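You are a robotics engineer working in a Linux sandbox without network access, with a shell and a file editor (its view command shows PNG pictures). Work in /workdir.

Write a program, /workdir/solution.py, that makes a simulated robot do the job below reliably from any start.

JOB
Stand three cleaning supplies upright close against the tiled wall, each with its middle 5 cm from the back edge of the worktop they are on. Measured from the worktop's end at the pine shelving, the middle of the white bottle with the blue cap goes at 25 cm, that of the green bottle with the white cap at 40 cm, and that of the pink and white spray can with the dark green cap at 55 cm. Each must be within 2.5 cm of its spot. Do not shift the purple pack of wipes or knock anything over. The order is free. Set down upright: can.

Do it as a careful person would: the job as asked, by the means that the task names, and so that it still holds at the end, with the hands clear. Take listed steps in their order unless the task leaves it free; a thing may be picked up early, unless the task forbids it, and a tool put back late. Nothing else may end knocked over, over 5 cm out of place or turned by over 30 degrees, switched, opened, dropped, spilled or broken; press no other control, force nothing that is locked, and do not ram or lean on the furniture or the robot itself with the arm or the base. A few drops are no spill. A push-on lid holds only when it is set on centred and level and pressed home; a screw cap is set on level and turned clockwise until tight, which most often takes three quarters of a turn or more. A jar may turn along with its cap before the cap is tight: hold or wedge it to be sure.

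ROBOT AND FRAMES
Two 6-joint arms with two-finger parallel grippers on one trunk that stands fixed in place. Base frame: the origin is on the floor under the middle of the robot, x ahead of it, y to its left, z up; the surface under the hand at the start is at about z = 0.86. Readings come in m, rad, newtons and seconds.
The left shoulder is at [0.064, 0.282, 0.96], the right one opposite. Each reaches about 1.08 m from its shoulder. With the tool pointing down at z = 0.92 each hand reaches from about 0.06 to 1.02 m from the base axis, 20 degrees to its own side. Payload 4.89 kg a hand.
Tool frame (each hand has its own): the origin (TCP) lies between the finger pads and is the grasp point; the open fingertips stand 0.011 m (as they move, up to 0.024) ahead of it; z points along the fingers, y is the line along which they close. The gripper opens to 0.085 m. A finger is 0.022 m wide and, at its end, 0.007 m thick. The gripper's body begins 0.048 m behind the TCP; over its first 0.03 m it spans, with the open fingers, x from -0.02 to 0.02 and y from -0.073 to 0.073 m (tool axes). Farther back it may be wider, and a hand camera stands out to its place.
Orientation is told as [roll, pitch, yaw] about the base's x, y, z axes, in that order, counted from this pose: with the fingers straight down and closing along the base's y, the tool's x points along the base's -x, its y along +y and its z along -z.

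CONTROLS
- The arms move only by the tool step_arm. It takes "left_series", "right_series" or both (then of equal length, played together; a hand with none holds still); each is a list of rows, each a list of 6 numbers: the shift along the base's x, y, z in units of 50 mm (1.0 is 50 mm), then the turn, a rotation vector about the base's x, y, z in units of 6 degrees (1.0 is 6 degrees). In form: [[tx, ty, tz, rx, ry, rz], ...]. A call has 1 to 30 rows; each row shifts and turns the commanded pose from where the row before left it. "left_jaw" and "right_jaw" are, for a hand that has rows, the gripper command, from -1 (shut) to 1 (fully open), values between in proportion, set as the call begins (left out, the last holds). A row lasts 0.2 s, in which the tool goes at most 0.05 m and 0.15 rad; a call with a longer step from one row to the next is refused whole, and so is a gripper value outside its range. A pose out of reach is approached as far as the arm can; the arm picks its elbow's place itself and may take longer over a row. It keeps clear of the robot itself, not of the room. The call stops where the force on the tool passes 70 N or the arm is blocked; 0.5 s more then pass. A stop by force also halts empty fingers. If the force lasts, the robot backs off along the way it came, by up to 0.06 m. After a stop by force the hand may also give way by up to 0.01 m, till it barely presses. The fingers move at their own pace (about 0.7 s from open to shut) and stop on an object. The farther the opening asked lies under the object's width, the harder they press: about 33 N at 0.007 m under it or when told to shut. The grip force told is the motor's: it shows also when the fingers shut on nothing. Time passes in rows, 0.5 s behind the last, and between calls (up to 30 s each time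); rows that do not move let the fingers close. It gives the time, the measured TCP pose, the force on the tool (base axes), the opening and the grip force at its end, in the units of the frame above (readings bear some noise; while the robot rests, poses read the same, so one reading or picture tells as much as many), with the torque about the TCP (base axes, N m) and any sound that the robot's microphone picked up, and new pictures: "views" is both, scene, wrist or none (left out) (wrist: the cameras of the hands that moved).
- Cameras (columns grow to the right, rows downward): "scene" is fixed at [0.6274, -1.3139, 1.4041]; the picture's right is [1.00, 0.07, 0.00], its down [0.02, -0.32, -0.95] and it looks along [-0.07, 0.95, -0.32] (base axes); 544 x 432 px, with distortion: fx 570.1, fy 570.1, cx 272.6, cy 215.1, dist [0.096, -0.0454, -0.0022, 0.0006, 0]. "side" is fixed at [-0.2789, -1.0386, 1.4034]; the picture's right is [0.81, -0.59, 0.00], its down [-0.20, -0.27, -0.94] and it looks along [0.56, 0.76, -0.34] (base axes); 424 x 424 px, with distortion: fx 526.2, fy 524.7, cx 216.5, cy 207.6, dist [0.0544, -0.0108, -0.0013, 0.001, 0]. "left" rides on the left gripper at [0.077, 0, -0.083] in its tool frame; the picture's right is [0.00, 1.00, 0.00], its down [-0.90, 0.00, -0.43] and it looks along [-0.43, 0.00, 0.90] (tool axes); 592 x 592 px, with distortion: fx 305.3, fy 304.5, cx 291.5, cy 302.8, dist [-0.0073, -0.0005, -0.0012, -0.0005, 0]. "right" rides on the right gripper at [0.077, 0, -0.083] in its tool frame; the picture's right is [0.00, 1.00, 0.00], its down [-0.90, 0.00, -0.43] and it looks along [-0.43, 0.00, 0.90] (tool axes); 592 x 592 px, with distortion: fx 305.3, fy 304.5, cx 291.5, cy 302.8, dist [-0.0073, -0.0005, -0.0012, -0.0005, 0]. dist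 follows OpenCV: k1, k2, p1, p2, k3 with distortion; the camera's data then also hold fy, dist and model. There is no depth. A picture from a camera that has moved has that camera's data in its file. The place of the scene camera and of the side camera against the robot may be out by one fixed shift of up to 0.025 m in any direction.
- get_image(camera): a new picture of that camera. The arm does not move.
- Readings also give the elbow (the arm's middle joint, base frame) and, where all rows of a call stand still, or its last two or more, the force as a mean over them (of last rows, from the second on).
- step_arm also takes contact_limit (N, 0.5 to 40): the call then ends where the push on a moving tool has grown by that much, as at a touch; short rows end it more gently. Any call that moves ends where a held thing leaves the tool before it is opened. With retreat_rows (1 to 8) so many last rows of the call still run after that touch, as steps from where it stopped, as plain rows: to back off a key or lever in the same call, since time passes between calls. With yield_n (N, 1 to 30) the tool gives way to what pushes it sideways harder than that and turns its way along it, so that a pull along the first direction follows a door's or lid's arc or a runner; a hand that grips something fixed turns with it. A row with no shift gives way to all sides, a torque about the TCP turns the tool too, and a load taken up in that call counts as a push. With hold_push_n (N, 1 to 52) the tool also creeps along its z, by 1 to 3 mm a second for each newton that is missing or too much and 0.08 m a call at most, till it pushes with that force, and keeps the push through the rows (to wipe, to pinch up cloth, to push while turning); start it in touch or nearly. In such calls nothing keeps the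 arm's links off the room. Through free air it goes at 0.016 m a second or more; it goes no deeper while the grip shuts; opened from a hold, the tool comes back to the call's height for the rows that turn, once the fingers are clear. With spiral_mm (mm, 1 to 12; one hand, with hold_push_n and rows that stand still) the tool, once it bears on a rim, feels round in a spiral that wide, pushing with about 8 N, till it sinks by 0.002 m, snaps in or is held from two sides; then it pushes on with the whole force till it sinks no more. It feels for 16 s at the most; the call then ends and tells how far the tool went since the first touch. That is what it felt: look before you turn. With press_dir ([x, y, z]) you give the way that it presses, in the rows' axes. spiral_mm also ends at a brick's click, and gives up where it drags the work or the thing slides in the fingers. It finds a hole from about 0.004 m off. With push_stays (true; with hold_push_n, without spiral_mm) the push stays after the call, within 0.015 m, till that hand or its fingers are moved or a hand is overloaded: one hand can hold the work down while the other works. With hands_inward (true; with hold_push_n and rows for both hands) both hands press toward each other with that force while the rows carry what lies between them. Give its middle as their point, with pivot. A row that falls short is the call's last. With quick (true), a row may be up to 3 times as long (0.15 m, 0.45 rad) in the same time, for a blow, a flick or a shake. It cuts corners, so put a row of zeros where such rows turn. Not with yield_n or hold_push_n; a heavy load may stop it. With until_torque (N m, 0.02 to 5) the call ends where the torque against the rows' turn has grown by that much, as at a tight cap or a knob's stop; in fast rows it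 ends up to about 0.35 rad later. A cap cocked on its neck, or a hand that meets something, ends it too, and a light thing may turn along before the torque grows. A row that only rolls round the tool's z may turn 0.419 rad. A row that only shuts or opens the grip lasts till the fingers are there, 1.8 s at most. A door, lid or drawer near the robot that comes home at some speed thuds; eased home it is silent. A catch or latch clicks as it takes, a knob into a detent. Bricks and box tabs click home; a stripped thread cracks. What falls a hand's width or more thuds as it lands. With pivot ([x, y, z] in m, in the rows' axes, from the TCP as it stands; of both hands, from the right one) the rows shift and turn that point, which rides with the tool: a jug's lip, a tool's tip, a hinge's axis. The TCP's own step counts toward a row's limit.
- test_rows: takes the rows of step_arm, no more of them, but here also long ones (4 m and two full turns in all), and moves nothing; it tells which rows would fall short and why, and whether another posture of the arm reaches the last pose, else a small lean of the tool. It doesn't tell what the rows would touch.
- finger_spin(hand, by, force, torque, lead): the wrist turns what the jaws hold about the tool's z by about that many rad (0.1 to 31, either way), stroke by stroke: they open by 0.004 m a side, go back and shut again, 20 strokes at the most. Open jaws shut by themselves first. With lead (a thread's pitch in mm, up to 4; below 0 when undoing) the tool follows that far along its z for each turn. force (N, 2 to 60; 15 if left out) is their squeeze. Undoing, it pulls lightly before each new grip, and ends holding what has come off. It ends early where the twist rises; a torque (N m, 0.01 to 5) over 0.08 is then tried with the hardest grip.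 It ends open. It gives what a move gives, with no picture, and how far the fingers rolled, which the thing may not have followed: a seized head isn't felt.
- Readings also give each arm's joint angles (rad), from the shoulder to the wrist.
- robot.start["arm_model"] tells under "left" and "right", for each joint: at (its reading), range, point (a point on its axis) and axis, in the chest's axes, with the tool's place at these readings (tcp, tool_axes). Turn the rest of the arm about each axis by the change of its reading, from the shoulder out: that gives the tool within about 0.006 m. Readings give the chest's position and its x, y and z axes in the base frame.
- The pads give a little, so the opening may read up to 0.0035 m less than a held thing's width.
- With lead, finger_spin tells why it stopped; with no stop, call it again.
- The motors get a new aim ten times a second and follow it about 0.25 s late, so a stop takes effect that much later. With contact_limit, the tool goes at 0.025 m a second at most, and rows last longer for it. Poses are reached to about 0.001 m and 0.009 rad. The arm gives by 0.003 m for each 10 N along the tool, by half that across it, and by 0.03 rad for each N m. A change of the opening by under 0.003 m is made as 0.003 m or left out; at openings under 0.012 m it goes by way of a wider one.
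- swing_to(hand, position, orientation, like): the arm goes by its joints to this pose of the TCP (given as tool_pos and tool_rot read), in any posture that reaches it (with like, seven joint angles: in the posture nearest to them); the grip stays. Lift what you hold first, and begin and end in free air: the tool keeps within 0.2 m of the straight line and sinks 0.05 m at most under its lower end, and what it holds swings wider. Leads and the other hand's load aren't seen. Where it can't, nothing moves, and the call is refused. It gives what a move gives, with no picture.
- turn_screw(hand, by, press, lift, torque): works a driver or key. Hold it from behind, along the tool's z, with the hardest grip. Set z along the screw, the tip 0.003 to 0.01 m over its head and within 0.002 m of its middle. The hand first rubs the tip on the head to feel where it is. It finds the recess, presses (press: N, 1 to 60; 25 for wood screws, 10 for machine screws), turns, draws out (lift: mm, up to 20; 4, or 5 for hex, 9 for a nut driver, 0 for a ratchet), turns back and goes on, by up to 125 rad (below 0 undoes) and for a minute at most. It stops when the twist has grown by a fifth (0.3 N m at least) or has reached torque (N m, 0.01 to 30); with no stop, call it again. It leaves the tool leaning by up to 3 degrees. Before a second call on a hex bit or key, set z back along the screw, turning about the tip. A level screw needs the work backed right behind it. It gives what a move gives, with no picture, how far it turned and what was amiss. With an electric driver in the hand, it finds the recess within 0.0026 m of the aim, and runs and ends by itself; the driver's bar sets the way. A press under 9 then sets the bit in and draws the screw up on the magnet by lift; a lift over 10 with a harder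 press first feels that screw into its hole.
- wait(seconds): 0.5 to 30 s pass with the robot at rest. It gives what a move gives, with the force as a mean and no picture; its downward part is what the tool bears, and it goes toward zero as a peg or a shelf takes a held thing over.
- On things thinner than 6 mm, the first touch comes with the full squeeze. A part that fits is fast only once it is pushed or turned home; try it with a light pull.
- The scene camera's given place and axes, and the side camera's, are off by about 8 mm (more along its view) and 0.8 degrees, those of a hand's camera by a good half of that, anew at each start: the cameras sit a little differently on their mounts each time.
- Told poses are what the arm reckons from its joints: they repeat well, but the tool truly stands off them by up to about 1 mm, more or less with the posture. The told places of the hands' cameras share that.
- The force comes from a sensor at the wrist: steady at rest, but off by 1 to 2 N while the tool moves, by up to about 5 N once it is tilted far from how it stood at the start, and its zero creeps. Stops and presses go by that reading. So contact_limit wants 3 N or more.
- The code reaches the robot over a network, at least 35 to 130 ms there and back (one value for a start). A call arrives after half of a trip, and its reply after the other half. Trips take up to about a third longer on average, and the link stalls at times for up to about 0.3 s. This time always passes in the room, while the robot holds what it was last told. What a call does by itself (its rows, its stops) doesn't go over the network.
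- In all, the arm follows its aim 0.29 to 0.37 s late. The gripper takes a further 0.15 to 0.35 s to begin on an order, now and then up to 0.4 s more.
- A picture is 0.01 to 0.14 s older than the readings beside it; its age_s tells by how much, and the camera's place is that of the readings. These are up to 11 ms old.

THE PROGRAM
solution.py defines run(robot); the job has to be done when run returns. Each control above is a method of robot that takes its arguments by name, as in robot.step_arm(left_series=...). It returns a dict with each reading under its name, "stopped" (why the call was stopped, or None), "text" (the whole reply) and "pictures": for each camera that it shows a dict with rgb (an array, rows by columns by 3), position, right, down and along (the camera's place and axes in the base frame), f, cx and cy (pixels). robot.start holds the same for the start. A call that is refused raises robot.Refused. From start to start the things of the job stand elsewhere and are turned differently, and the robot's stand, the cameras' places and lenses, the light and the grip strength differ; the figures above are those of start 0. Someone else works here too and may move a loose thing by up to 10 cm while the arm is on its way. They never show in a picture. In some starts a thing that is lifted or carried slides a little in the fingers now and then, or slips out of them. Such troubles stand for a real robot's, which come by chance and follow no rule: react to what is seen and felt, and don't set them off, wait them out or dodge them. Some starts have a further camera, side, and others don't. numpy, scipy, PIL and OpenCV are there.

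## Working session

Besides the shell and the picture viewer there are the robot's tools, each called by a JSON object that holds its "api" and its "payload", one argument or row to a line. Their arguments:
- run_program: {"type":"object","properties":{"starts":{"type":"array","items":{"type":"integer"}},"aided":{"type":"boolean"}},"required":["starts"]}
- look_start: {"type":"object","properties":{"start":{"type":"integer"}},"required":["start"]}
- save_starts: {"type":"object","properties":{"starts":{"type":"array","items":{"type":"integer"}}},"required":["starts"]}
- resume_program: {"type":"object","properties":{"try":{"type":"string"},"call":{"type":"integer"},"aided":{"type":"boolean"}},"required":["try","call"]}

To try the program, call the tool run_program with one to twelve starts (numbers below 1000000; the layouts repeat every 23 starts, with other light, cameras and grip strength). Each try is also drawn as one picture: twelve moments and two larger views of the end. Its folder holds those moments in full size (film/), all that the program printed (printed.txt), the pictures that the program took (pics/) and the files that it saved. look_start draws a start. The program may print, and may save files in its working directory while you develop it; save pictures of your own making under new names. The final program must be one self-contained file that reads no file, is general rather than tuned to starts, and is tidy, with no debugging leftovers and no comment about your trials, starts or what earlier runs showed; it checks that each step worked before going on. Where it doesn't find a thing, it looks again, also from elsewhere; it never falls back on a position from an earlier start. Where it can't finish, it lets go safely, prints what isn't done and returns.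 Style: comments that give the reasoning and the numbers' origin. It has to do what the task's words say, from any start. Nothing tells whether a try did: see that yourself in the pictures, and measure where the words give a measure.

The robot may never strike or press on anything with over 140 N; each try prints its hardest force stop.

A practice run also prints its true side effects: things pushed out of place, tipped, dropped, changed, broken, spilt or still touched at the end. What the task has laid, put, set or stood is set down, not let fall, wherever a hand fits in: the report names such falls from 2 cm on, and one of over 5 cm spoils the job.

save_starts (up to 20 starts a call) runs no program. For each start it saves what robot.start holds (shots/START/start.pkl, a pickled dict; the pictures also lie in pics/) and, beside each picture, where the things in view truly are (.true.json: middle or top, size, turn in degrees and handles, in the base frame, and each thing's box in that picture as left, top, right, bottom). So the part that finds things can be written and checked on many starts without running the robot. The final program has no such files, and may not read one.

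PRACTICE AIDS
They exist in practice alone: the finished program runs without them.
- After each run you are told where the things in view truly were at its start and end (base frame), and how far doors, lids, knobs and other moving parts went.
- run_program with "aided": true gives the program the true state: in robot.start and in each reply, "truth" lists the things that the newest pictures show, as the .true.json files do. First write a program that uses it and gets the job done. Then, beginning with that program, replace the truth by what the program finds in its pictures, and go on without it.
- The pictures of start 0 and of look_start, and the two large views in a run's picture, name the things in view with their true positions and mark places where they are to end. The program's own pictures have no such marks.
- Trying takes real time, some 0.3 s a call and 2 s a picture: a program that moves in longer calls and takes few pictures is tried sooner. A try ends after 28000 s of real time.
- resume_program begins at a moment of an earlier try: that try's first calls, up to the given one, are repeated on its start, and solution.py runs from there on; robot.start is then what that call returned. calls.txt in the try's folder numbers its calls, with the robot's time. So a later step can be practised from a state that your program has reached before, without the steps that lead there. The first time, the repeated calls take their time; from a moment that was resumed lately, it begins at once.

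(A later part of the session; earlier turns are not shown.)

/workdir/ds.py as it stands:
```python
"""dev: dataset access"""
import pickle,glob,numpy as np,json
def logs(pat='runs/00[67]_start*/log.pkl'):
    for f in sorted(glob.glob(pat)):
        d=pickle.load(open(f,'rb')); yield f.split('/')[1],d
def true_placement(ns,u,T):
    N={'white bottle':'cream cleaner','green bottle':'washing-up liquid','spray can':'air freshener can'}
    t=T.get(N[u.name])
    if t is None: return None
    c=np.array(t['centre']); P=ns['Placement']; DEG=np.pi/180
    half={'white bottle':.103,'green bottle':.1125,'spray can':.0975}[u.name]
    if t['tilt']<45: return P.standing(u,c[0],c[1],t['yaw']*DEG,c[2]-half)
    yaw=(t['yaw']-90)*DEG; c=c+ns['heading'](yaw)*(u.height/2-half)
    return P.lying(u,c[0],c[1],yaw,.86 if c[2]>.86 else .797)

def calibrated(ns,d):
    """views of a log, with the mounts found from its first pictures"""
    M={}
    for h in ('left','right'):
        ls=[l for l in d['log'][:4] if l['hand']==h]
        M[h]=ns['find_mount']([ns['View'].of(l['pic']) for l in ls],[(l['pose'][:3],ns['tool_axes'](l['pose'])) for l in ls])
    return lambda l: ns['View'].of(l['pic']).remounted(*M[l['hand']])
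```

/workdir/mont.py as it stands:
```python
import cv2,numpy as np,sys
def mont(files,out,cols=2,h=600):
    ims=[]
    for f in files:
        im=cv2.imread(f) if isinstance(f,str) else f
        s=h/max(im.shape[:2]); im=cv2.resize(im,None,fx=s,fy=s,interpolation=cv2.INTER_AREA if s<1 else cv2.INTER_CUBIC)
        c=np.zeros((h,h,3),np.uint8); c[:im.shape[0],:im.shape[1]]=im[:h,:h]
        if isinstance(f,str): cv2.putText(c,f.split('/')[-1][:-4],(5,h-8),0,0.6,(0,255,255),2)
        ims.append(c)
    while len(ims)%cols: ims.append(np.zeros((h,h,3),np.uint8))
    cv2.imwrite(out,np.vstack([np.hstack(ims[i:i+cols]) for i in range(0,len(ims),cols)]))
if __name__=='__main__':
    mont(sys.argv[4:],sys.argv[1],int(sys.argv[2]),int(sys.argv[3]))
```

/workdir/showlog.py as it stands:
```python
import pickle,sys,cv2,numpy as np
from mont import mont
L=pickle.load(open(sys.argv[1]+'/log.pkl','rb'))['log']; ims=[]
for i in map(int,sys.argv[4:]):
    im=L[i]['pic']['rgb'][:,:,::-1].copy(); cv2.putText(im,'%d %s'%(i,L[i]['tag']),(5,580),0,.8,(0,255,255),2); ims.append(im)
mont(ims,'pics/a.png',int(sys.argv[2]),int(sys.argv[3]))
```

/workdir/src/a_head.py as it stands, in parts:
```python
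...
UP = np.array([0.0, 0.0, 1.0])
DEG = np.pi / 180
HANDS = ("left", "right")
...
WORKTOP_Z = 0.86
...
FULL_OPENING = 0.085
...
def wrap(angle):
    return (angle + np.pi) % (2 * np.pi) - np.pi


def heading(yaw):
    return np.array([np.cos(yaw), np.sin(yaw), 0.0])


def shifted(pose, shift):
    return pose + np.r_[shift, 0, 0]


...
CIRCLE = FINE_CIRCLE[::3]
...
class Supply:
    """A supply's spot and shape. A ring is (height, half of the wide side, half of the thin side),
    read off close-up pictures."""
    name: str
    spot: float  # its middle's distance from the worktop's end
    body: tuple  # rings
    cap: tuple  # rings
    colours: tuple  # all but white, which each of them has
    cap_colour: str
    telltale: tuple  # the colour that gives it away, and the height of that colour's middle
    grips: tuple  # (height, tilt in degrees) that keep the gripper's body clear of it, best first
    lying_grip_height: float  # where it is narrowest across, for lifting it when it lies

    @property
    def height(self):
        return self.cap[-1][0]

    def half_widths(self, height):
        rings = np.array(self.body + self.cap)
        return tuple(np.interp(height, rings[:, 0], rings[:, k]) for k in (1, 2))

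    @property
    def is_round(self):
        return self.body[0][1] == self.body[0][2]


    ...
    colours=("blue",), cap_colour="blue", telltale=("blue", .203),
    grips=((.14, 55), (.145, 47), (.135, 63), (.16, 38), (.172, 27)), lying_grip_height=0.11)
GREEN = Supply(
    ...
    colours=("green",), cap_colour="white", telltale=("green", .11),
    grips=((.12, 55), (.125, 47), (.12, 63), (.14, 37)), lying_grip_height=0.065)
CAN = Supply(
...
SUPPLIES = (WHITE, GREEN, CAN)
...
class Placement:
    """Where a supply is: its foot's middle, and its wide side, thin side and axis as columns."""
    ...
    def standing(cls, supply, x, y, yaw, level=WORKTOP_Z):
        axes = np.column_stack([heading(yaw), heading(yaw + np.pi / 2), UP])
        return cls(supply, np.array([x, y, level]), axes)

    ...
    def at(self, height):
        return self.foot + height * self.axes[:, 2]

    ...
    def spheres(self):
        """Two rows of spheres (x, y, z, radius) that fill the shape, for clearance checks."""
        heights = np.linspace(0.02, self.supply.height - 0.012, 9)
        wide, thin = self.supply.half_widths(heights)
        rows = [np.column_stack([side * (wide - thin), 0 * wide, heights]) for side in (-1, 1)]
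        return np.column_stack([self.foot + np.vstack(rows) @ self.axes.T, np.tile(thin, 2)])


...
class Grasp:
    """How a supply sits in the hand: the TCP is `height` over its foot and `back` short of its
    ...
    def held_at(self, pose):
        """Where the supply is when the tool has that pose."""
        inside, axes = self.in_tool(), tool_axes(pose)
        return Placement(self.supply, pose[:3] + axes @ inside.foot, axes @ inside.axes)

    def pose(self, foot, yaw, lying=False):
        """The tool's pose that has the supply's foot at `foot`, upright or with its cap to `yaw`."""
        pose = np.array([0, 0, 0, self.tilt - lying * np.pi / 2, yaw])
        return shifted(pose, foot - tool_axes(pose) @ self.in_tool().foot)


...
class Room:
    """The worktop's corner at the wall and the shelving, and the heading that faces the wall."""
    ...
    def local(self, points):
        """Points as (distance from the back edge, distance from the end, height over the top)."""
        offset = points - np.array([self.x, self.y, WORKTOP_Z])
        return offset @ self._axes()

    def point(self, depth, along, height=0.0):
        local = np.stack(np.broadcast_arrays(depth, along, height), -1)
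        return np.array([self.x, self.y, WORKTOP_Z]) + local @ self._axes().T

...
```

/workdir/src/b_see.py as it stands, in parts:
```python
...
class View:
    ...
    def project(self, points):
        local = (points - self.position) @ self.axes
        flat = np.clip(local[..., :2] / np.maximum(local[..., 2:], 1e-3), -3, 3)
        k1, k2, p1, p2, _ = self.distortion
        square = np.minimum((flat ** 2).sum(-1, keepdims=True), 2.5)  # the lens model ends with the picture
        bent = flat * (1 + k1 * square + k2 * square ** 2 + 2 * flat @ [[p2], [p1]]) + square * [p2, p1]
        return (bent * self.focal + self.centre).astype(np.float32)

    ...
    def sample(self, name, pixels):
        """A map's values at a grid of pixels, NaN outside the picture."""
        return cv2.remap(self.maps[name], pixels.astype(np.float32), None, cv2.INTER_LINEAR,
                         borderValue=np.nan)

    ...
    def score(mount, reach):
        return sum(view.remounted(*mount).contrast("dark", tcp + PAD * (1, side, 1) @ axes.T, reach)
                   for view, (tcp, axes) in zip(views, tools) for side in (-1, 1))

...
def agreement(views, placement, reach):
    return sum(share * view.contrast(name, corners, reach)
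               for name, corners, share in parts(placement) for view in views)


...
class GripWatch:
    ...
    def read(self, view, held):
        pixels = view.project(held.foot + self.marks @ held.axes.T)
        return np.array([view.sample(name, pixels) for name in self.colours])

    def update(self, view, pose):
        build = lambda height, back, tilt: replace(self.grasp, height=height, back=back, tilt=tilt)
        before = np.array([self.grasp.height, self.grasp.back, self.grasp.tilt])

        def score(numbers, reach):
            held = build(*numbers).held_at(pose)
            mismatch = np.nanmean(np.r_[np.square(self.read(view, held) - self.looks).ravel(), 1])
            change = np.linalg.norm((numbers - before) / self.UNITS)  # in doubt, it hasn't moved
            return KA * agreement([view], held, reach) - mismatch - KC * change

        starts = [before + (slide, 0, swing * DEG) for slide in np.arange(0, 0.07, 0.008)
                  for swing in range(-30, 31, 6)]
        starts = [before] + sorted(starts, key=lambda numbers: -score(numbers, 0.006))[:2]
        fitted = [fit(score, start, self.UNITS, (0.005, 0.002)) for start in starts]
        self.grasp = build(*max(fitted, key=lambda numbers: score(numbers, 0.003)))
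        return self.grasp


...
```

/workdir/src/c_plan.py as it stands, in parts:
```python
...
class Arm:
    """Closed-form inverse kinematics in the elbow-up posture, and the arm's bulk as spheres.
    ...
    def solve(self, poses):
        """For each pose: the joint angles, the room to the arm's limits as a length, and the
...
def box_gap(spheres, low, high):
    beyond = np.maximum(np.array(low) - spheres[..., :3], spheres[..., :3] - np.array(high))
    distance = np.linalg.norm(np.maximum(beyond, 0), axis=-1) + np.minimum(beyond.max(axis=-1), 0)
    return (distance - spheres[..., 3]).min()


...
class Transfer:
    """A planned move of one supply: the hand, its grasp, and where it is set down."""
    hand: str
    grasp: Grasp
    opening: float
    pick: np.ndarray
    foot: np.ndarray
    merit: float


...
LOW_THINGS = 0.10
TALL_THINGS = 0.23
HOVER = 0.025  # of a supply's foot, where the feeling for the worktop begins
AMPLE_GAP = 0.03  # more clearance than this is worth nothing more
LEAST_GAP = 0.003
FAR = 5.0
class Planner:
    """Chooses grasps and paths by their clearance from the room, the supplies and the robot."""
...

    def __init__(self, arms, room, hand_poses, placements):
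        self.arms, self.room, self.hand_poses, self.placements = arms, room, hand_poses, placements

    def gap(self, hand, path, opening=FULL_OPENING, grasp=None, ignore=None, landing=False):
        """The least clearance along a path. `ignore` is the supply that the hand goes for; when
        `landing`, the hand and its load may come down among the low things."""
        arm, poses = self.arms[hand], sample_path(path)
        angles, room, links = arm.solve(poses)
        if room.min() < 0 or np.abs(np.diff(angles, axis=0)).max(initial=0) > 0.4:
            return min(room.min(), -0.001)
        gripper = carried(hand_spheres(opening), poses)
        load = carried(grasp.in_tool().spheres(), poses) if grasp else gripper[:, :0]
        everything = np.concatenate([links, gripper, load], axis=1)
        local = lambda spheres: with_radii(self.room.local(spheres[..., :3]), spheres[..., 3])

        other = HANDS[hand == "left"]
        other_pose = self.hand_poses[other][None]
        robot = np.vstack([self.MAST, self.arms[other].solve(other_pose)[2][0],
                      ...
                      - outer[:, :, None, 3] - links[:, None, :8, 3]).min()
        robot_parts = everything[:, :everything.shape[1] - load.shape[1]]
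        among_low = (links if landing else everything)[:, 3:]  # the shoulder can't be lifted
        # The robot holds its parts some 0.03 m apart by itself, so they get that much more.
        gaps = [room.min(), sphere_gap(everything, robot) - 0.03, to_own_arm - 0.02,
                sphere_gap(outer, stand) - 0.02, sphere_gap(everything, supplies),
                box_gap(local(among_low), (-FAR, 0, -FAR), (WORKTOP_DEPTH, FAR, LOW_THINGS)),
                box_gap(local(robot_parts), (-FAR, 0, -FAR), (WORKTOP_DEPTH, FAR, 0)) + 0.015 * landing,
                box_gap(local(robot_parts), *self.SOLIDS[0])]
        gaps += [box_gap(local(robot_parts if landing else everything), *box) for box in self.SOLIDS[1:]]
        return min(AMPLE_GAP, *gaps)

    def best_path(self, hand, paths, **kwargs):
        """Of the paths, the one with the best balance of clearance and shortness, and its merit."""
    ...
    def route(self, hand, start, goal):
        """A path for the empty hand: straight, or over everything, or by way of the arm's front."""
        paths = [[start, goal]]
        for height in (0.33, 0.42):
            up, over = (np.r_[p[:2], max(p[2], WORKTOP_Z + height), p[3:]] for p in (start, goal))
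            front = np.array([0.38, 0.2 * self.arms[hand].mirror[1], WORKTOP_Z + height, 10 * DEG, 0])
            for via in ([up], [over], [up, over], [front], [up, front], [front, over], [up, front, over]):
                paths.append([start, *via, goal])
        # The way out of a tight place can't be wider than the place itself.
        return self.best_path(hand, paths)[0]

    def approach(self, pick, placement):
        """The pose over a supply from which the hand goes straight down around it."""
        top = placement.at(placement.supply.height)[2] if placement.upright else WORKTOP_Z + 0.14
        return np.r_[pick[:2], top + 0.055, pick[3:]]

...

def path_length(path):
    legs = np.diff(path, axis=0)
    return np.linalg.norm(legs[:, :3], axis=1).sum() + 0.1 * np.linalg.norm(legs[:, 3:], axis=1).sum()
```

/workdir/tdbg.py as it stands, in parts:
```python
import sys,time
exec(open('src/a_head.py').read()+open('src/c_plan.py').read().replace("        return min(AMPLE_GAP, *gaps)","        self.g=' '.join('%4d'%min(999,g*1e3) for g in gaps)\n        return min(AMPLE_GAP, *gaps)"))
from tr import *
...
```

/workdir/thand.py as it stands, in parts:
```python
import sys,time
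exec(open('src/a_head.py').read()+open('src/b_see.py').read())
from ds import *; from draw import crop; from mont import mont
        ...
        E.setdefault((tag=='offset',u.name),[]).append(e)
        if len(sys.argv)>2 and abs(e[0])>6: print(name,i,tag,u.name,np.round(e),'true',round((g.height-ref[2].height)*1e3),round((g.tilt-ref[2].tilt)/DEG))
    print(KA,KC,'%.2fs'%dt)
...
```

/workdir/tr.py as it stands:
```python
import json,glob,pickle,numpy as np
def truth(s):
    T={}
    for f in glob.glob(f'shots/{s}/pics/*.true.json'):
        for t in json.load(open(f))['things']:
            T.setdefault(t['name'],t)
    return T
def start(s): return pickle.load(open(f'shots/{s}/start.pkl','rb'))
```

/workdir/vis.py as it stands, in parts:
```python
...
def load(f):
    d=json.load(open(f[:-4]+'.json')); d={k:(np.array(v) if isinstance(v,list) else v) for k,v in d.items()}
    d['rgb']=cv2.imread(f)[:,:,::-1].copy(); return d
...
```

```bash
cd /workdir && sed -i 's/abs(e\[0\])>6/(abs(e[0])>6 or abs(e[2])>4)/' thand.py && python3 thand.py "[(.1,.003),(.2,.006),(.4,.012)]" v && python3 showlog.py runs/007_start2 4 400 $(python3 -c "
import pickle
L=pickle.load(open('runs/007_start2/log.pkl','rb'))['log']
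print(*[i for i,l in enumerate(L) if l['supply']=='white bottle' and l['tag'] in('around','lifted','carried','touch')])")
```

```text
007_start6 18 carried white bottle [  2.  45. -11.] true 0 0
008_start14 34 offset white bottle [  1. -16.  10.] true 21 8
0.1 0.003 0.19s
   (False, 'green bottle') 27 mean [1.3 1.5 0.8] max [2.9 6.6 1.9]
   (False, 'spray can') 26 mean [1.3 1.1 0.6] max [3.2 2.6 2.4]
   (False, 'white bottle') 21 mean [1.7 3.8 1.1] max [ 5.  44.9 10.5]
   (True, 'green bottle') 14 mean [1.5 0.6 0.6] max [3.9 1.  1. ]
   (True, 'spray can') 13 mean [0.7 0.9 0.7] max [2.5 2.  1.9]
   (True, 'white bottle') 14 mean [2.2 1.8 1.6] max [ 5.2 16.4  9.8]
008_start14 34 offset white bottle [  1. -18.  10.] true 21 8
0.2 0.006 0.21s
   (False, 'green bottle') 27 mean [1.3 1.4 0.6] max [2.4 5.7 1.6]
   (False, 'spray can') 26 mean [1.5 1.4 0.7] max [2.8 6.1 3.1]
   (False, 'white bottle') 21 mean [1.7 1.9 0.8] max [4.9 3.9 2.1]
   (True, 'green bottle') 14 mean [1.4 0.5 0.5] max [3.1 1.  1.1]
   (True, 'spray can') 13 mean [1.2 1.1 0.6] max [3.1 1.9 1.9]
   (True, 'white bottle') 14 mean [2.1 1.9 1.6] max [ 5.1 17.6 10.2]
008_start14 34 offset white bottle [-7. -2. -5.] true 21 8
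0.4 0.012 0.20s
   (False, 'green bottle') 27 mean [1.6 1.3 0.5] max [4.2 3.4 1.2]
   (False, 'spray can') 26 mean [1.7 2.3 1. ] max [3.3 6.4 3.8]
   (False, 'white bottle') 21 mean [1.9 1.9 0.8] max [4.4 3.4 2.1]
   (True, 'green bottle') 14 mean [1.6 0.7 0.8] max [3.4 2.6 2.9]
   (True, 'spray can') 13 mean [1.3 1.7 0.7] max [3.2 3.3 1.8]
   (True, 'white bottle') 14 mean [2.7 1.  1.4] max [7.4 1.8 4.5]
```

```bash
cd /workdir && python3 - <<'EOF'
s=open('src/b_see.py').read()
s=s.replace("return KA * agreement([view], held, reach) - mismatch - KC * change","return 0.3 * agreement([view], held, reach) - mismatch - 0.009 * change")
s=s.replace('''    def update(self, view, pose):
''','''    def has_slid(self, view, pose):
        """Whether the supply sits differently than at the last look; `grasp` is brought up to date."""
''')
s=s.replace('''        self.grasp = build(*max(fitted, key=lambda numbers: score(numbers, 0.003)))
        return self.grasp
''','''        after = max(fitted, key=lambda numbers: score(numbers, 0.003))
        slid = (abs(after - before) > (0.007, 0.007, 4 * DEG)).any()  # more than the fit's scatter
        if slid:
            self.grasp = build(*after)
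        return slid
''')
s+='''

def is_bare(views, point, radius=0.07):
    """Whether every bit of the worktop around a point shows as wood from somewhere."""
    disc = point + np.linspace(0, radius, 6)[:, None, None] * CIRCLE * (1, 1, 0)
    wood = np.nan_to_num([view.sample("wood", view.project(disc)) for view in views])
    return (wood.max(axis=0) > 0.5).all()
'''
open('src/b_see.py','w').write(s)

s=open('src/a_head.py').read()
s=s.replace("# (height, tilt in degrees) that keep the gripper's body clear of it, best first","# (height, tilt in degrees) that keep the gripper's body clear of it, best first")
open('src/a_head.py','w').write(s)

s=open('src/c_plan.py').read()
s=s.replace('''    """A planned move of one supply: the hand, its grasp, and where it is set down."""
    hand: str
    grasp: Grasp
    opening: float
    pick: np.ndarray
''','''    """A planned move of one supply: the hand, its way in to the grasp, and where it is set down."""
    hand: str
    grasp: Grasp
    opening: float
    entry: list
''')
a=s.index("    def approach("); b=s.index("def path_length")
s=s[:a]+'''    def entries(self, pick, placement):
        """Ways for the open hand to a pick pose, each from where its camera sees the supply."""
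        if placement.upright:
            over = np.r_[pick[:2], placement.at(placement.supply.height)[2] + 0.055, pick[3:]]
            return [[over, pick], self.withdrawal(pick)[::-1]]
        over = np.r_[pick[:2], WORKTOP_Z + LOW_THINGS + 0.09, LEAST_HIGH_TILT, pick[4]]
        return [[over, shifted(pick, 0.05 * UP), pick]]

    def withdrawal(self, pose):
        """From around a standing supply: back until the fingertips are clear of it, then up."""
        back = shifted(pose, -0.09 * heading(pose[4]) + 0.045 * UP)
        return [pose, back, np.r_[back[:2] - 0.06 * heading(pose[4])[:2], WORKTOP_Z + 0.30, back[3:]]]

    def picks(self, hand, placement):
        """The workable ways to take a supply, as (merit, grasp, opening, entry), best first."""
        supply, lying = placement.supply, not placement.upright
        if lying:
            grasps = [(Grasp(supply, height, 0.004, tilt * DEG, True), 2e-4 * abs(tilt - 65))
                      for height in supply.lying_grips for tilt in (52, 58, 65, 75, 85)]
            yaws, openings = [(placement.yaw, 0)], [FULL_OPENING]
        else:
            # Held 10 mm short of its axis, it stays clear of the gripper's body at these tilts.
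            # Higher up a bottle tapers, and has less way to slide before it is lost.
            grasps = [(Grasp(supply, height, 0.010 * min(tilt / 37, 1), tilt * DEG),
                       1e-4 * abs(tilt - 55) + 0.7 * (height - supply.grips[0][0]))
                      for height, tilt in supply.grips]
            if supply.is_round:
                yaws = [(yaw * DEG, 0) for yaw in range(-120, 121, 20)]
            else:  # fingers that are somewhat askew turn a bottle square as they shut
                yaws = [(placement.yaw + flip + skew * DEG, abs(skew))
                        for flip in (0, np.pi) for skew in (0, -12, 12, -24, 24)]
            openings = [FULL_OPENING, grasps[0][0].width + 0.018]
        found = []
        for (grasp, grasp_cost), (yaw, skew), opening in itertools.product(grasps, yaws, openings):
            for yaw in (wrap(yaw), wrap(yaw) - np.copysign(2 * np.pi, wrap(yaw))):
                if abs(yaw) < 1.5 * np.pi:
                    entries = self.entries(grasp.pose(placement.foot, yaw, lying), placement)
                    entry, merit = self.best_path(hand, entries, opening=opening, ignore=supply, landing=True)
                    cost = grasp_cost + 6e-4 * skew + 0.005 * abs(yaw) + 0.25 * (FULL_OPENING - opening)
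                    found += [(merit - cost, grasp, opening, entry)] if entry else []
        return sorted(found, key=lambda pick: -pick[0])

    def places(self, hand, grasp, foot):
        """The workable poses to set a supply down at `foot`, as (merit, pose), best first."""
        found = []
        for yaw in self.room.yaw + np.arange(-60, 61, 10) * DEG:
            place = grasp.pose(foot, yaw)
            path = self.lead_in(place) + self.withdrawal(place)
            gap = self.gap(hand, path, ignore=grasp.supply, landing=True)
            if gap >= LEAST_GAP:
                slack = min(self.arms[hand].solve(place[None])[1][0], 0.06)
                found.append((gap + 0.2 * slack - 0.003 * abs(yaw - self.room.yaw), place))
        return sorted(found, key=lambda entry: -entry[0])

    def set_back(self, pose):
        """The pose kept 0.13 m from the wall. Higher up, the arms reach no nearer."""
        return shifted(pose, -max(0.13 - self.room.local(pose[:3])[0], 0) * heading(self.room.yaw))

    def lead_in(self, place):
        """From the carrying height down to just over a set-down pose."""
        return [shifted(self.set_back(place), CARRYING_HEIGHTS[0] * UP), shifted(place, HOVER * UP)]

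    def lift(self, grasp, start, height):
        """The way up from `start` until all of the load is `height` over the worktop."""
        up = self.set_back(np.r_[start[:3], max(start[3], LEAST_HIGH_TILT), start[4]])
        load = grasp.held_at(up).spheres()
        rise = max(WORKTOP_Z + height - np.min(load[:, 2] - load[:, 3]), 0)
        return [start, shifted(start, min(HOVER, rise) * UP), shifted(up, rise * UP)]

    def carry(self, hand, grasp, start, foot):
        """The best way for the loaded hand from `start` to the head of the lead-in, as
        (merit, lift, path, set-down pose), or None."""
        options = dict(opening=grasp.width, grasp=grasp, ignore=grasp.supply)
        lifts = [(height, self.lift(grasp, start, height)) for height in CARRYING_HEIGHTS]
        lifts = [(height, lift) for height, lift in lifts
                 if self.gap(hand, lift, landing=True, **options) >= LEAST_GAP]
        found = []
        for (merit, place), (height, lift) in itertools.product(self.places(hand, grasp, foot)[:4], lifts):
            end = self.lead_in(place)[0]
            depth, along, _ = self.room.local(lift[-1][:3])
            goal = self.room.local(end[:3])[1]
            detours = [[], [(0.3, goal)], [(depth, goal)], [(0.3, along), (0.3, goal)],
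                       [(depth, along + 0.12), (0.3, goal)], [(0.3, goal + 0.12)], [(0.3, goal - 0.12)]]
            paths = [[lift[-1], *(np.r_[self.room.point(*corner)[:2], place[2] + height, end[3:]]
                                  for corner in detour), end] for detour in detours]
            path, path_merit = self.best_path(hand, paths, **options)
            if path:
                found.append((merit + path_merit - 0.05 * height, lift, path, place))
                if path_merit > AMPLE_GAP / 2:
                    break
        return max(found, key=lambda way: way[0], default=None)

    def transfer(self, placement, foot):
        """The best way to stand a supply at `foot`, or None."""
        found = []
        for hand in HANDS:
            workable = 0
            for merit, grasp, opening, entry in self.picks(hand, placement)[:12]:
                way = self.carry(hand, grasp, entry[-1], foot)
                if way and self.route(hand, self.hand_poses[hand], entry[0]):
                    found.append(Transfer(hand, grasp, opening, entry, foot, merit + way[0]))
                    workable += 1
                if workable == 3:
                    break
        return max(found, key=lambda transfer: transfer.merit, default=None)


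'''+s[b:]
s=s.replace("AMPLE_GAP = 0.03 ","AMPLE_GAP = 0.025 ")
s=s.replace("HOVER = 0.025 ","""CARRYING_HEIGHTS = (0.135, 0.265)  # of the load's foot: over the low things, over the other supplies
LEAST_HIGH_TILT = 10 * DEG  # a raised tool that leans less far forward costs too much reach
HOVER = 0.025 """)
s=s.replace("        # The way out of a tight place can't be wider than the place itself.\n","")
open('src/c_plan.py','w').write(s)
s=open('src/a_head.py').read()
s=s.replace("    lying_grip_height: float  # where it is narrowest across, for lifting it when it lies","    lying_grips: tuple  # heights for lifting it across its wide side when it lies")
s=s.replace("(.172, 27)), lying_grip_height=0.11","(.172, 27)), lying_grips=(.11,)").replace("lying_grip_height=0.065","lying_grips=(.065, .115)").replace("lying_grip_height=0.11","lying_grips=(.11,)")
open('src/a_head.py','w').write(s)
EOF
cat > tplan.py <<'EOF'
import sys,time
exec(open('src/a_head.py').read()+open('src/c_plan.py').read())
from tr import *; from ds import true_placement
PARK={'left':np.array([.27,.38,1.34,0,0]),'right':np.array([.30,-.45,1.34,0,0])}
for s in map(int,sys.argv[1:]):
    T=truth(s); st=start(s); w=T['kitchen unit worktop']['top']; room=Room(w[0]+.4,w[1]+.65,0)
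    pl={u:true_placement(globals(),u,T) for u in SUPPLIES}
    arms={h:Arm(st,h) for h in HANDS}
    todo=list(SUPPLIES)
    while todo:
        P=Planner(arms,room,PARK,pl); t0=time.time()
        r=[(P.transfer(pl[u],room.point(.054,u.spot)),u) for u in todo]; ok=[x for x in r if x[0]]
        if not ok: print(s,'FAIL',[u.name for u in todo]); break
        t,u=max(ok,key=lambda x:x[0].merit); dt=time.time()-t0; pick=t.entry[-1]
        m,lift,path,place=P.carry(t.hand,t.grasp,pick,t.foot)
        print(s,u.name[:5],t.hand[0],'h%d t%d yaw %d op%d e%d pl %d n%d lift %.2f m %.3f gaps %.3f %.3f %.0fs'%(t.grasp.height*1e3,t.grasp.tilt/DEG,pick[4]/DEG,t.opening*1e3,len(t.entry),place[4]/DEG,len(path),lift[-1][2]-lift[0][2],t.merit,P.gap(t.hand,t.entry,t.opening,ignore=u,landing=True),P.gap(t.hand,path,t.grasp.width,t.grasp,u),dt),*[x[1].name[:5] for x in r if not x[0]])
        pl[u]=Placement.standing(u,*t.foot[:2],place[4]); todo.remove(u)
EOF
export OMP_NUM_THREADS=1 OPENBLAS_NUM_THREADS=1; (python3 tplan.py $(seq 0 11) > /tmp/p1.txt &) ; python3 tplan.py $(seq 12 22) > /tmp/p2.txt; sleep 15; cat /tmp/p1.txt /tmp/p2.txt
```

```text
0 green r h120 t55 yaw 0 op85 e2 pl 0 n2 lift 0.14 m 0.073 gaps 0.025 0.025 2s
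0 white r h140 t55 yaw 0 op85 e2 pl 20 n2 lift 0.14 m 0.068 gaps 0.024 0.025 1s
0 spray r h135 t56 yaw 0 op85 e2 pl -29 n2 lift 0.14 m 0.067 gaps 0.025 0.025 1s
1 green r h125 t47 yaw 0 op85 e2 pl 0 n2 lift 0.14 m 0.069 gaps 0.025 0.025 2s
1 spray r h135 t56 yaw -40 op85 e2 pl -29 n2 lift 0.14 m 0.063 gaps 0.024 0.025 2s
1 white l h145 t47 yaw 11 op85 e2 pl 29 n4 lift 0.14 m 0.057 gaps 0.025 0.025 1s
2 green r h120 t55 yaw 0 op66 e2 pl 0 n2 lift 0.14 m 0.070 gaps 0.025 0.025 5s
2 spray r h135 t56 yaw 20 op85 e2 pl -29 n2 lift 0.14 m 0.064 gaps 0.025 0.025 4s
2 white r h140 t55 yaw 180 op85 e2 pl 20 n2 lift 0.14 m 0.048 gaps 0.025 0.025 1s
3 green l h120 t55 yaw 0 op85 e2 pl 0 n2 lift 0.14 m 0.074 gaps 0.025 0.025 2s
3 spray l h135 t56 yaw 20 op85 e2 pl -20 n2 lift 0.14 m 0.070 gaps 0.025 0.025 1s
3 white l h110 t58 yaw -110 op85 e3 pl 29 n2 lift 0.26 m 0.039 gaps 0.025 0.025 0s
4 green r h120 t55 yaw 0 op85 e2 pl 0 n2 lift 0.14 m 0.073 gaps 0.025 0.025 2s
4 spray r h135 t56 yaw 59 op85 e2 pl -29 n3 lift 0.14 m 0.059 gaps 0.025 0.025 1s
4 white r h140 t55 yaw 0 op85 e2 pl 29 n2 lift 0.14 m 0.057 gaps 0.025 0.025 1s
5 spray r h138 t49 yaw -20 op85 e2 pl -29 n2 lift 0.14 m 0.062 gaps 0.025 0.025 3s
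5 white l h160 t38 yaw 0 op85 e2 pl 0 n2 lift 0.14 m 0.058 gaps 0.023 0.025 1s
5 green r h120 t55 yaw 24 op85 e2 pl 0 n2 lift 0.14 m 0.056 gaps 0.025 0.025 1s
6 green r h125 t47 yaw 0 op85 e2 pl 0 n2 lift 0.14 m 0.071 gaps 0.025 0.025 3s
6 spray r h138 t49 yaw -20 op85 e2 pl -29 n2 lift 0.14 m 0.064 gaps 0.025 0.025 2s
6 white r h140 t55 yaw 180 op85 e2 pl 20 n2 lift 0.14 m 0.048 gaps 0.025 0.025 1s
7 white l h145 t47 yaw 0 op85 e2 pl 29 n2 lift 0.14 m 0.064 gaps 0.025 0.025 3s
7 green r h120 t55 yaw -11 op85 e2 pl 0 n3 lift 0.14 m 0.063 gaps 0.025 0.025 2s
7 spray r h138 t49 yaw 0 op85 e2 pl -29 n2 lift 0.14 m 0.065 gaps 0.025 0.025 1s
8 green r h120 t55 yaw -11 op85 e2 pl 0 n2 lift 0.14 m 0.064 gaps 0.025 0.025 3s
8 spray r h135 t56 yaw 40 op85 e2 pl -29 n3 lift 0.14 m 0.062 gaps 0.025 0.025 2s
8 white r h140 t55 yaw 11 op85 e2 pl 29 n2 lift 0.14 m 0.048 gaps 0.025 0.025 1s
9 spray r h135 t56 yaw -59 op85 e2 pl -29 n2 lift 0.14 m 0.062 gaps 0.025 0.025 2s green
9 white r h140 t55 yaw 0 op85 e2 pl 29 n2 lift 0.14 m 0.056 gaps 0.025 0.025 1s green
9 FAIL ['green bottle']
10 green r h125 t47 yaw -11 op85 e2 pl 0 n3 lift 0.14 m 0.056 gaps 0.024 0.023 3s
10 spray r h135 t56 yaw -20 op85 e2 pl -29 n2 lift 0.14 m 0.065 gaps 0.025 0.025 2s
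10 white r h140 t55 yaw 180 op85 e2 pl 20 n2 lift 0.14 m 0.048 gaps 0.025 0.025 1s
11 spray r h135 t56 yaw 0 op85 e2 pl -29 n2 lift 0.14 m 0.066 gaps 0.025 0.025 2s
11 green r h120 t55 yaw 0 op85 e2 pl 0 n2 lift 0.14 m 0.074 gaps 0.025 0.025 2s
11 white l h172 t27 yaw 0 op85 e2 pl 10 n4 lift 0.14 m 0.039 gaps 0.025 0.017 1s
12 green r h120 t55 yaw 0 op85 e2 pl 10 n2 lift 0.14 m 0.067 gaps 0.025 0.025 5s
12 spray r h135 t56 yaw 0 op85 e2 pl -29 n2 lift 0.14 m 0.063 gaps 0.025 0.025 3s
12 white l h160 t38 yaw 24 op85 e2 pl 0 n4 lift 0.14 m 0.008 gaps 0.003 0.013 3s
13 spray l h135 t56 yaw 20 op85 e2 pl 0 n2 lift 0.14 m 0.071 gaps 0.025 0.025 3s
13 white l h160 t38 yaw 24 op63 e2 pl 0 n4 lift 0.14 m 0.035 gaps 0.024 0.025 2s
13 green l h125 t47 yaw 155 op85 e2 pl 0 n2 lift 0.14 m 0.034 gaps 0.024 0.024 1s
14 white r h140 t55 yaw 24 op63 e2 pl 20 n2 lift 0.14 m 0.047 gaps 0.020 0.025 3s
14 spray r h135 t56 yaw 20 op85 e2 pl -29 n2 lift 0.14 m 0.063 gaps 0.024 0.025 2s
14 green r h120 t55 yaw 180 op85 e2 pl 0 n2 lift 0.14 m 0.053 gaps 0.025 0.025 1s
15 white r h140 t55 yaw 0 op85 e2 pl 29 n2 lift 0.14 m 0.069 gaps 0.025 0.025 2s
15 spray r h135 t56 yaw -59 op85 e2 pl -29 n2 lift 0.14 m 0.063 gaps 0.025 0.025 2s
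15 green r h120 t55 yaw -11 op85 e2 pl 0 n2 lift 0.14 m 0.061 gaps 0.022 0.025 1s
16 white l h145 t47 yaw 0 op85 e2 pl 29 n2 lift 0.14 m 0.065 gaps 0.025 0.025 3s
16 green r h120 t55 yaw 0 op85 e2 pl 10 n4 lift 0.14 m 0.061 gaps 0.025 0.020 2s
16 spray r h135 t56 yaw 0 op85 e2 pl -29 n2 lift 0.14 m 0.063 gaps 0.025 0.025 1s
17 spray r h135 t56 yaw -20 op85 e2 pl -29 n2 lift 0.14 m 0.066 gaps 0.025 0.025 3s
17 white l h145 t47 yaw 24 op85 e2 pl 29 n3 lift 0.14 m 0.045 gaps 0.025 0.025 2s
17 green r h120 t55 yaw 0 op85 e2 pl 0 n2 lift 0.14 m 0.070 gaps 0.021 0.025 1s
18 green r h120 t55 yaw 0 op85 e2 pl 0 n2 lift 0.14 m 0.068 gaps 0.021 0.025 3s
18 spray r h135 t56 yaw 0 op85 e2 pl -29 n2 lift 0.14 m 0.066 gaps 0.025 0.025 2s
18 white r h135 t63 yaw 0 op63 e2 pl 40 n4 lift 0.14 m 0.046 gaps 0.024 0.024 1s
19 spray r h138 t49 yaw 20 op85 e2 pl -29 n2 lift 0.14 m 0.061 gaps 0.025 0.025 2s
19 green r h125 t47 yaw 24 op85 e2 pl 0 n2 lift 0.14 m 0.047 gaps 0.025 0.020 2s
19 white l h172 t27 yaw 0 op85 e2 pl 10 n4 lift 0.14 m 0.042 gaps 0.025 0.020 1s
20 green l h120 t55 yaw 0 op85 e2 pl 0 n2 lift 0.14 m 0.073 gaps 0.025 0.025 3s
20 white l h145 t47 yaw 0 op85 e2 pl 29 n2 lift 0.14 m 0.061 gaps 0.021 0.025 2s
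20 spray r h135 t56 yaw -40 op85 e2 pl -29 n2 lift 0.14 m 0.060 gaps 0.025 0.025 1s
21 white r h140 t55 yaw 0 op85 e2 pl 20 n2 lift 0.14 m 0.073 gaps 0.025 0.025 3s
21 spray r h135 t56 yaw -40 op85 e2 pl -29 n2 lift 0.14 m 0.064 gaps 0.025 0.025 2s
21 green r h140 t37 yaw -155 op85 e2 pl 0 n2 lift 0.14 m -0.012 gaps 0.006 0.006 2s
22 spray r h135 t56 yaw 0 op85 e2 pl -29 n2 lift 0.14 m 0.065 gaps 0.025 0.025 2s
22 green r h120 t55 yaw 11 op85 e2 pl 0 n2 lift 0.14 m 0.065 gaps 0.025 0.025 1s
22 white l h160 t38 yaw 0 op85 e2 pl 0 n3 lift 0.14 m 0.050 gaps 0.016 0.025 1s
```

```bash
cd /workdir && python3 - <<'EOF'
s=open('src/c_plan.py').read()
a=s.index("    def picks("); b=s.index("    def places(")
s=s[:a]+'''    def picks(self, hand, placement):
        """The workable ways to take a supply, as (merit, grasp, opening, entry), best first."""
        found = []
        for cost, grasp, yaw, opening in grasp_choices(placement):
            for turn in (wrap(yaw), wrap(yaw) - np.copysign(2 * np.pi, wrap(yaw))):
                if abs(turn) < 1.5 * np.pi:
                    entries = self.entries(grasp.pose(placement.foot, turn, not placement.upright), placement)
                    entry, merit = self.best_path(hand, entries, opening=opening, ignore=grasp.supply,
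                                                  landing=True)
                    found += [(merit - cost - 0.005 * abs(turn), grasp, opening, entry)] if entry else []
        return sorted(found, key=lambda pick: -pick[0])

'''+s[b:]
s=s.replace('''def path_length(path):''','''def grasp_choices(placement):
    """Ways to grip a supply, as (cost, grasp, the tool's yaw, opening). A cost is the clearance
    that is worth giving up to avoid that way."""
    supply = placement.supply
    if not placement.upright:
        for height, tilt in itertools.product(supply.lying_grips, (52, 58, 65, 75, 85)):
            grasp = Grasp(supply, height, 0.004, tilt * DEG, across_wide=True)
            yield 2e-4 * abs(tilt - 65), grasp, placement.yaw, FULL_OPENING
        return
    for height, tilt in supply.grips:
        # Held 10 mm short of its axis, it stays clear of the gripper's body at these tilts.
        grasp = Grasp(supply, height, 0.010 * min(tilt / 37, 1), tilt * DEG)
        # Higher up a bottle tapers, and has less way to slide before it is lost.
        cost = 1e-4 * abs(tilt - 55) + 0.7 * (height - supply.grips[0][0])
        if supply.is_round:
            turns = [(yaw * DEG, 0) for yaw in range(-120, 121, 20)]
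        else:  # fingers that are somewhat askew turn a bottle square as they shut
            turns = [(placement.yaw + flip + skew * DEG, 6e-4 * abs(skew))
                     for flip in (0, np.pi) for skew in (0, -12, 12, -24, 24)]
            for side in (-1, 1):  # its wide side leaves the open fingers only a few millimetres
                wide = replace(grasp, back=0.004, across_wide=True)
                yield cost + 0.018, wide, placement.yaw + side * np.pi / 2, FULL_OPENING
        for yaw, skew_cost in turns:
            yield cost + skew_cost, grasp, yaw, FULL_OPENING
            yield cost + skew_cost + 0.005, grasp, yaw, grasp.width + 0.02


def path_length(path):''')
s=s.replace('''                box_gap(local(robot_parts), *self.SOLIDS[0])]
''','''                box_gap(local(gripper[:, :3]), *self.WASHING_UP) + 0.01,
                box_gap(local(robot_parts), *self.SOLIDS[0])]
''')
s=s.replace('''
    def __init__(self, arms, room''','''    # Where the tallest of the low things stand. Even a landing hand keeps its camera out of it.
    WASHING_UP = ((0.35, 0, -FAR), (0.50, FAR, LOW_THINGS))

    def __init__(self, arms, room''')
open('src/c_plan.py','w').write(s)
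EOF
cat > tdbg.py <<'EOF'
import sys,time
src=open('src/a_head.py').read()+open('src/c_plan.py').read()
src=src.replace("        return min(AMPLE_GAP, *gaps)","        self.last=np.round(gaps,3)\n        return min(AMPLE_GAP, *gaps)").replace("            return min(room.min(), -0.001)","            self.last=('reach',room.min().round(3),room.argmin(),len(room),np.abs(np.diff(angles, axis=0)).max(initial=0).round(2))\n            return min(room.min(), -0.001)")
exec(src)
from tr import *; from ds import true_placement
np.set_printoptions(linewidth=200,suppress=True)
PARK={'left':np.array([.27,.38,1.34,0,0]),'right':np.array([.30,-.45,1.34,0,0])}
s=int(sys.argv[1]); u=SUPPLIES[int(sys.argv[2])]; h=sys.argv[3]
T=truth(s); st=start(s); w=T['kitchen unit worktop']['top']; room=Room(w[0]+.4,w[1]+.65,0)
pl={u:true_placement(globals(),u,T) for u in SUPPLIES}
P=Planner({h:Arm(st,h) for h in HANDS},room,PARK,pl); print(room,room.local(pl[u].at(.11)))
for cost,g,yaw,op in grasp_choices(pl[u]):
    if len(sys.argv)>4 and not eval(sys.argv[4]): continue
    pick=g.pose(pl[u].foot,wrap(yaw),not pl[u].upright); e=P.entries(pick,pl[u])[0]
    print('h%d t%d y%d w%d op%d'%(g.height*1e3,g.tilt/DEG,wrap(yaw)/DEG,g.across_wide,op*1e3),end=' ')
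    gp=P.gap(h,e,op,ignore=u,landing=True); print('%.3f'%gp,P.last,[P.arms[h].solve(x[None])[1].round(3)[0] for x in e] if gp<0 else '',end=' ')
    if gp>0:
        l=P.lift(g,pick,.135); print('lift %.3f'%P.gap(h,l,g.width,g,u,True),P.last if P.gap(h,l,g.width,g,u,True)<.003 else '','places',len(P.places(h,g,room.point(.054,u.spot))),'carry',bool(P.carry(h,g,pick,room.point(.054,u.spot))),end='')
    print()
EOF
python3 tdbg.py 9 1 right; python3 tplan.py 11 12 13 19 21 5 22
```

```text
Room(x=1.041, y=0.34700000000000003, yaw=0) [0.18925    0.49816506 0.024     ]
h65 t52 y59 w1 op85 -0.036 ('reach', np.float64(-0.036), np.int64(11), 15, np.float64(0.24)) [np.float64(0.069), np.float64(-0.036), np.float64(-0.024)] 
h65 t58 y59 w1 op85 -0.018 ('reach', np.float64(-0.018), np.int64(9), 14, np.float64(0.27)) [np.float64(0.069), np.float64(-0.018), np.float64(-0.018)] 
h65 t65 y59 w1 op85 -0.007 [ 0.005  0.188  0.265  0.593 -0.007  0.01   0.023  0.11   0.1    0.398  0.489  0.268  0.046] [np.float64(0.069), np.float64(0.005), np.float64(0.017)] 
h65 t75 y59 w1 op85 0.018 [0.037 0.189 0.265 0.593 0.054 0.018 0.023 0.098 0.119 0.433 0.525 0.305 0.025]  lift 0.018  places 0 carry False
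h65 t85 y59 w1 op85 0.002 [0.068 0.19  0.265 0.587 0.082 0.022 0.024 0.086 0.139 0.47  0.562 0.343 0.002]  lift 0.002 [0.069 0.19  0.265 0.586 0.082 0.022 0.024 0.086 0.139 0.47  0.562 0.343 0.002] places 0 carry False
h115 t52 y59 w1 op85 -0.076 ('reach', np.float64(-0.076), np.int64(11), 15, np.float64(0.25)) [np.float64(0.045), np.float64(-0.076), np.float64(-0.066)] 
h115 t58 y59 w1 op85 -0.057 ('reach', np.float64(-0.057), np.int64(10), 14, np.float64(0.31)) [np.float64(0.045), np.float64(-0.057), np.float64(-0.046)] 
h115 t65 y59 w1 op85 -0.034 ('reach', np.float64(-0.034), np.int64(8), 12, np.float64(0.21)) [np.float64(0.045), np.float64(-0.034), np.float64(-0.022)] 
h115 t75 y59 w1 op85 -0.001 ('reach', np.float64(-0.001), np.int64(6), 10, np.float64(0.15)) [np.float64(0.045), np.float64(-0.001), np.float64(0.012)] 
h115 t85 y59 w1 op85 0.022 [0.033 0.188 0.265 0.624 0.046 0.022 0.024 0.11  0.114 0.426 0.518 0.3   0.027]  lift 0.022  places 0 carry False
11 spray r h135 t56 yaw 0 op85 e2 pl -29 n2 lift 0.14 m 0.066 gaps 0.025 0.025 3s
11 green r h120 t55 yaw 0 op85 e2 pl 0 n2 lift 0.14 m 0.074 gaps 0.025 0.025 2s
11 white l h172 t27 yaw 0 op85 e2 pl 10 n4 lift 0.14 m 0.039 gaps 0.025 0.017 2s
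12 green r h120 t55 yaw 0 op85 e2 pl 10 n2 lift 0.14 m 0.067 gaps 0.025 0.025 3s
12 spray r h135 t56 yaw 0 op85 e2 pl -29 n2 lift 0.14 m 0.063 gaps 0.025 0.025 2s
12 white l h145 t47 yaw 90 op85 e2 pl 29 n4 lift 0.14 m 0.028 gaps 0.025 0.020 1s
13 spray l h135 t56 yaw 20 op85 e2 pl 0 n2 lift 0.14 m 0.071 gaps 0.025 0.025 2s
13 white l h160 t38 yaw 24 op63 e2 pl 0 n4 lift 0.14 m 0.036 gaps 0.024 0.025 1s
13 green l h120 t55 yaw 90 op85 e2 pl 0 n2 lift 0.14 m 0.034 gaps 0.015 0.025 1s
19 spray r h138 t49 yaw 20 op85 e2 pl -29 n2 lift 0.14 m 0.061 gaps 0.025 0.025 2s
19 green r h125 t47 yaw 24 op85 e2 pl 0 n2 lift 0.14 m 0.047 gaps 0.025 0.020 2s
19 white l h172 t27 yaw 0 op85 e2 pl 10 n4 lift 0.14 m 0.042 gaps 0.025 0.020 1s
21 white r h140 t55 yaw 0 op85 e2 pl 20 n2 lift 0.14 m 0.073 gaps 0.025 0.025 2s
21 spray r h135 t56 yaw -40 op85 e2 pl -29 n2 lift 0.14 m 0.064 gaps 0.025 0.025 2s
21 green r h120 t55 yaw -90 op85 e2 pl 0 n2 lift 0.14 m 0.045 gaps 0.025 0.025 1s
5 spray r h138 t49 yaw -20 op85 e2 pl -29 n2 lift 0.14 m 0.062 gaps 0.025 0.025 3s
5 white l h160 t38 yaw 0 op85 e2 pl 0 n2 lift 0.14 m 0.058 gaps 0.023 0.025 2s
5 green r h120 t55 yaw 24 op85 e2 pl 0 n2 lift 0.14 m 0.056 gaps 0.025 0.025 1s
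22 spray r h135 t56 yaw 0 op85 e2 pl -29 n2 lift 0.14 m 0.065 gaps 0.025 0.025 2s
22 green r h120 t55 yaw 11 op85 e2 pl 0 n2 lift 0.14 m 0.065 gaps 0.025 0.025 2s
22 white l h160 t38 yaw 0 op85 e2 pl 0 n3 lift 0.14 m 0.050 gaps 0.016 0.025 1s
```

```bash
cd /workdir && cat > tstage.py <<'EOF'
import sys,time
exec(open('src/a_head.py').read()+open('src/c_plan.py').read())
from tr import *; from ds import true_placement
PARK={'left':np.array([.27,.38,1.34,0,0]),'right':np.array([.30,-.45,1.34,0,0])}
s=int(sys.argv[1]); u=SUPPLIES[int(sys.argv[2])]
T=truth(s); st=start(s); w=T['kitchen unit worktop']['top']; room=Room(w[0]+.4,w[1]+.65,0)
pl={u:true_placement(globals(),u,T) for u in SUPPLIES}
print({u.name:room.local(p.foot).round(2) for u,p in pl.items()}, room.local(np.array(T['pack of floor wipes']['centre'])).round(2))
P=Planner({h:Arm(st,h) for h in HANDS},room,PARK,pl)
for d in (.2,.28,.58,.64,.7):
    for a in np.arange(.15,.9,.1):
        t0=time.time(); t=P.transfer(pl[u],room.point(d,a))
        if t:
            m,lift,path,place=P.carry(t.hand,t.grasp,t.entry[-1],t.foot)
            print(d,round(a,2),t.hand,'h%d t%d m %.3f place %d lift %.2f %.1fs'%(t.grasp.height*1e3,t.grasp.tilt/DEG,t.merit,place[4]/DEG,lift[-1][2]-lift[0][2],time.time()-t0))
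EOF
python3 tstage.py 9 1
```

```text
{'white bottle': array([0.72, 0.3 , 0.  ]), 'green bottle': array([0.24, 0.59, 0.02]), 'spray can': array([ 0.6,  0.7, -0. ])} [0.69 1.02 0.03]
```

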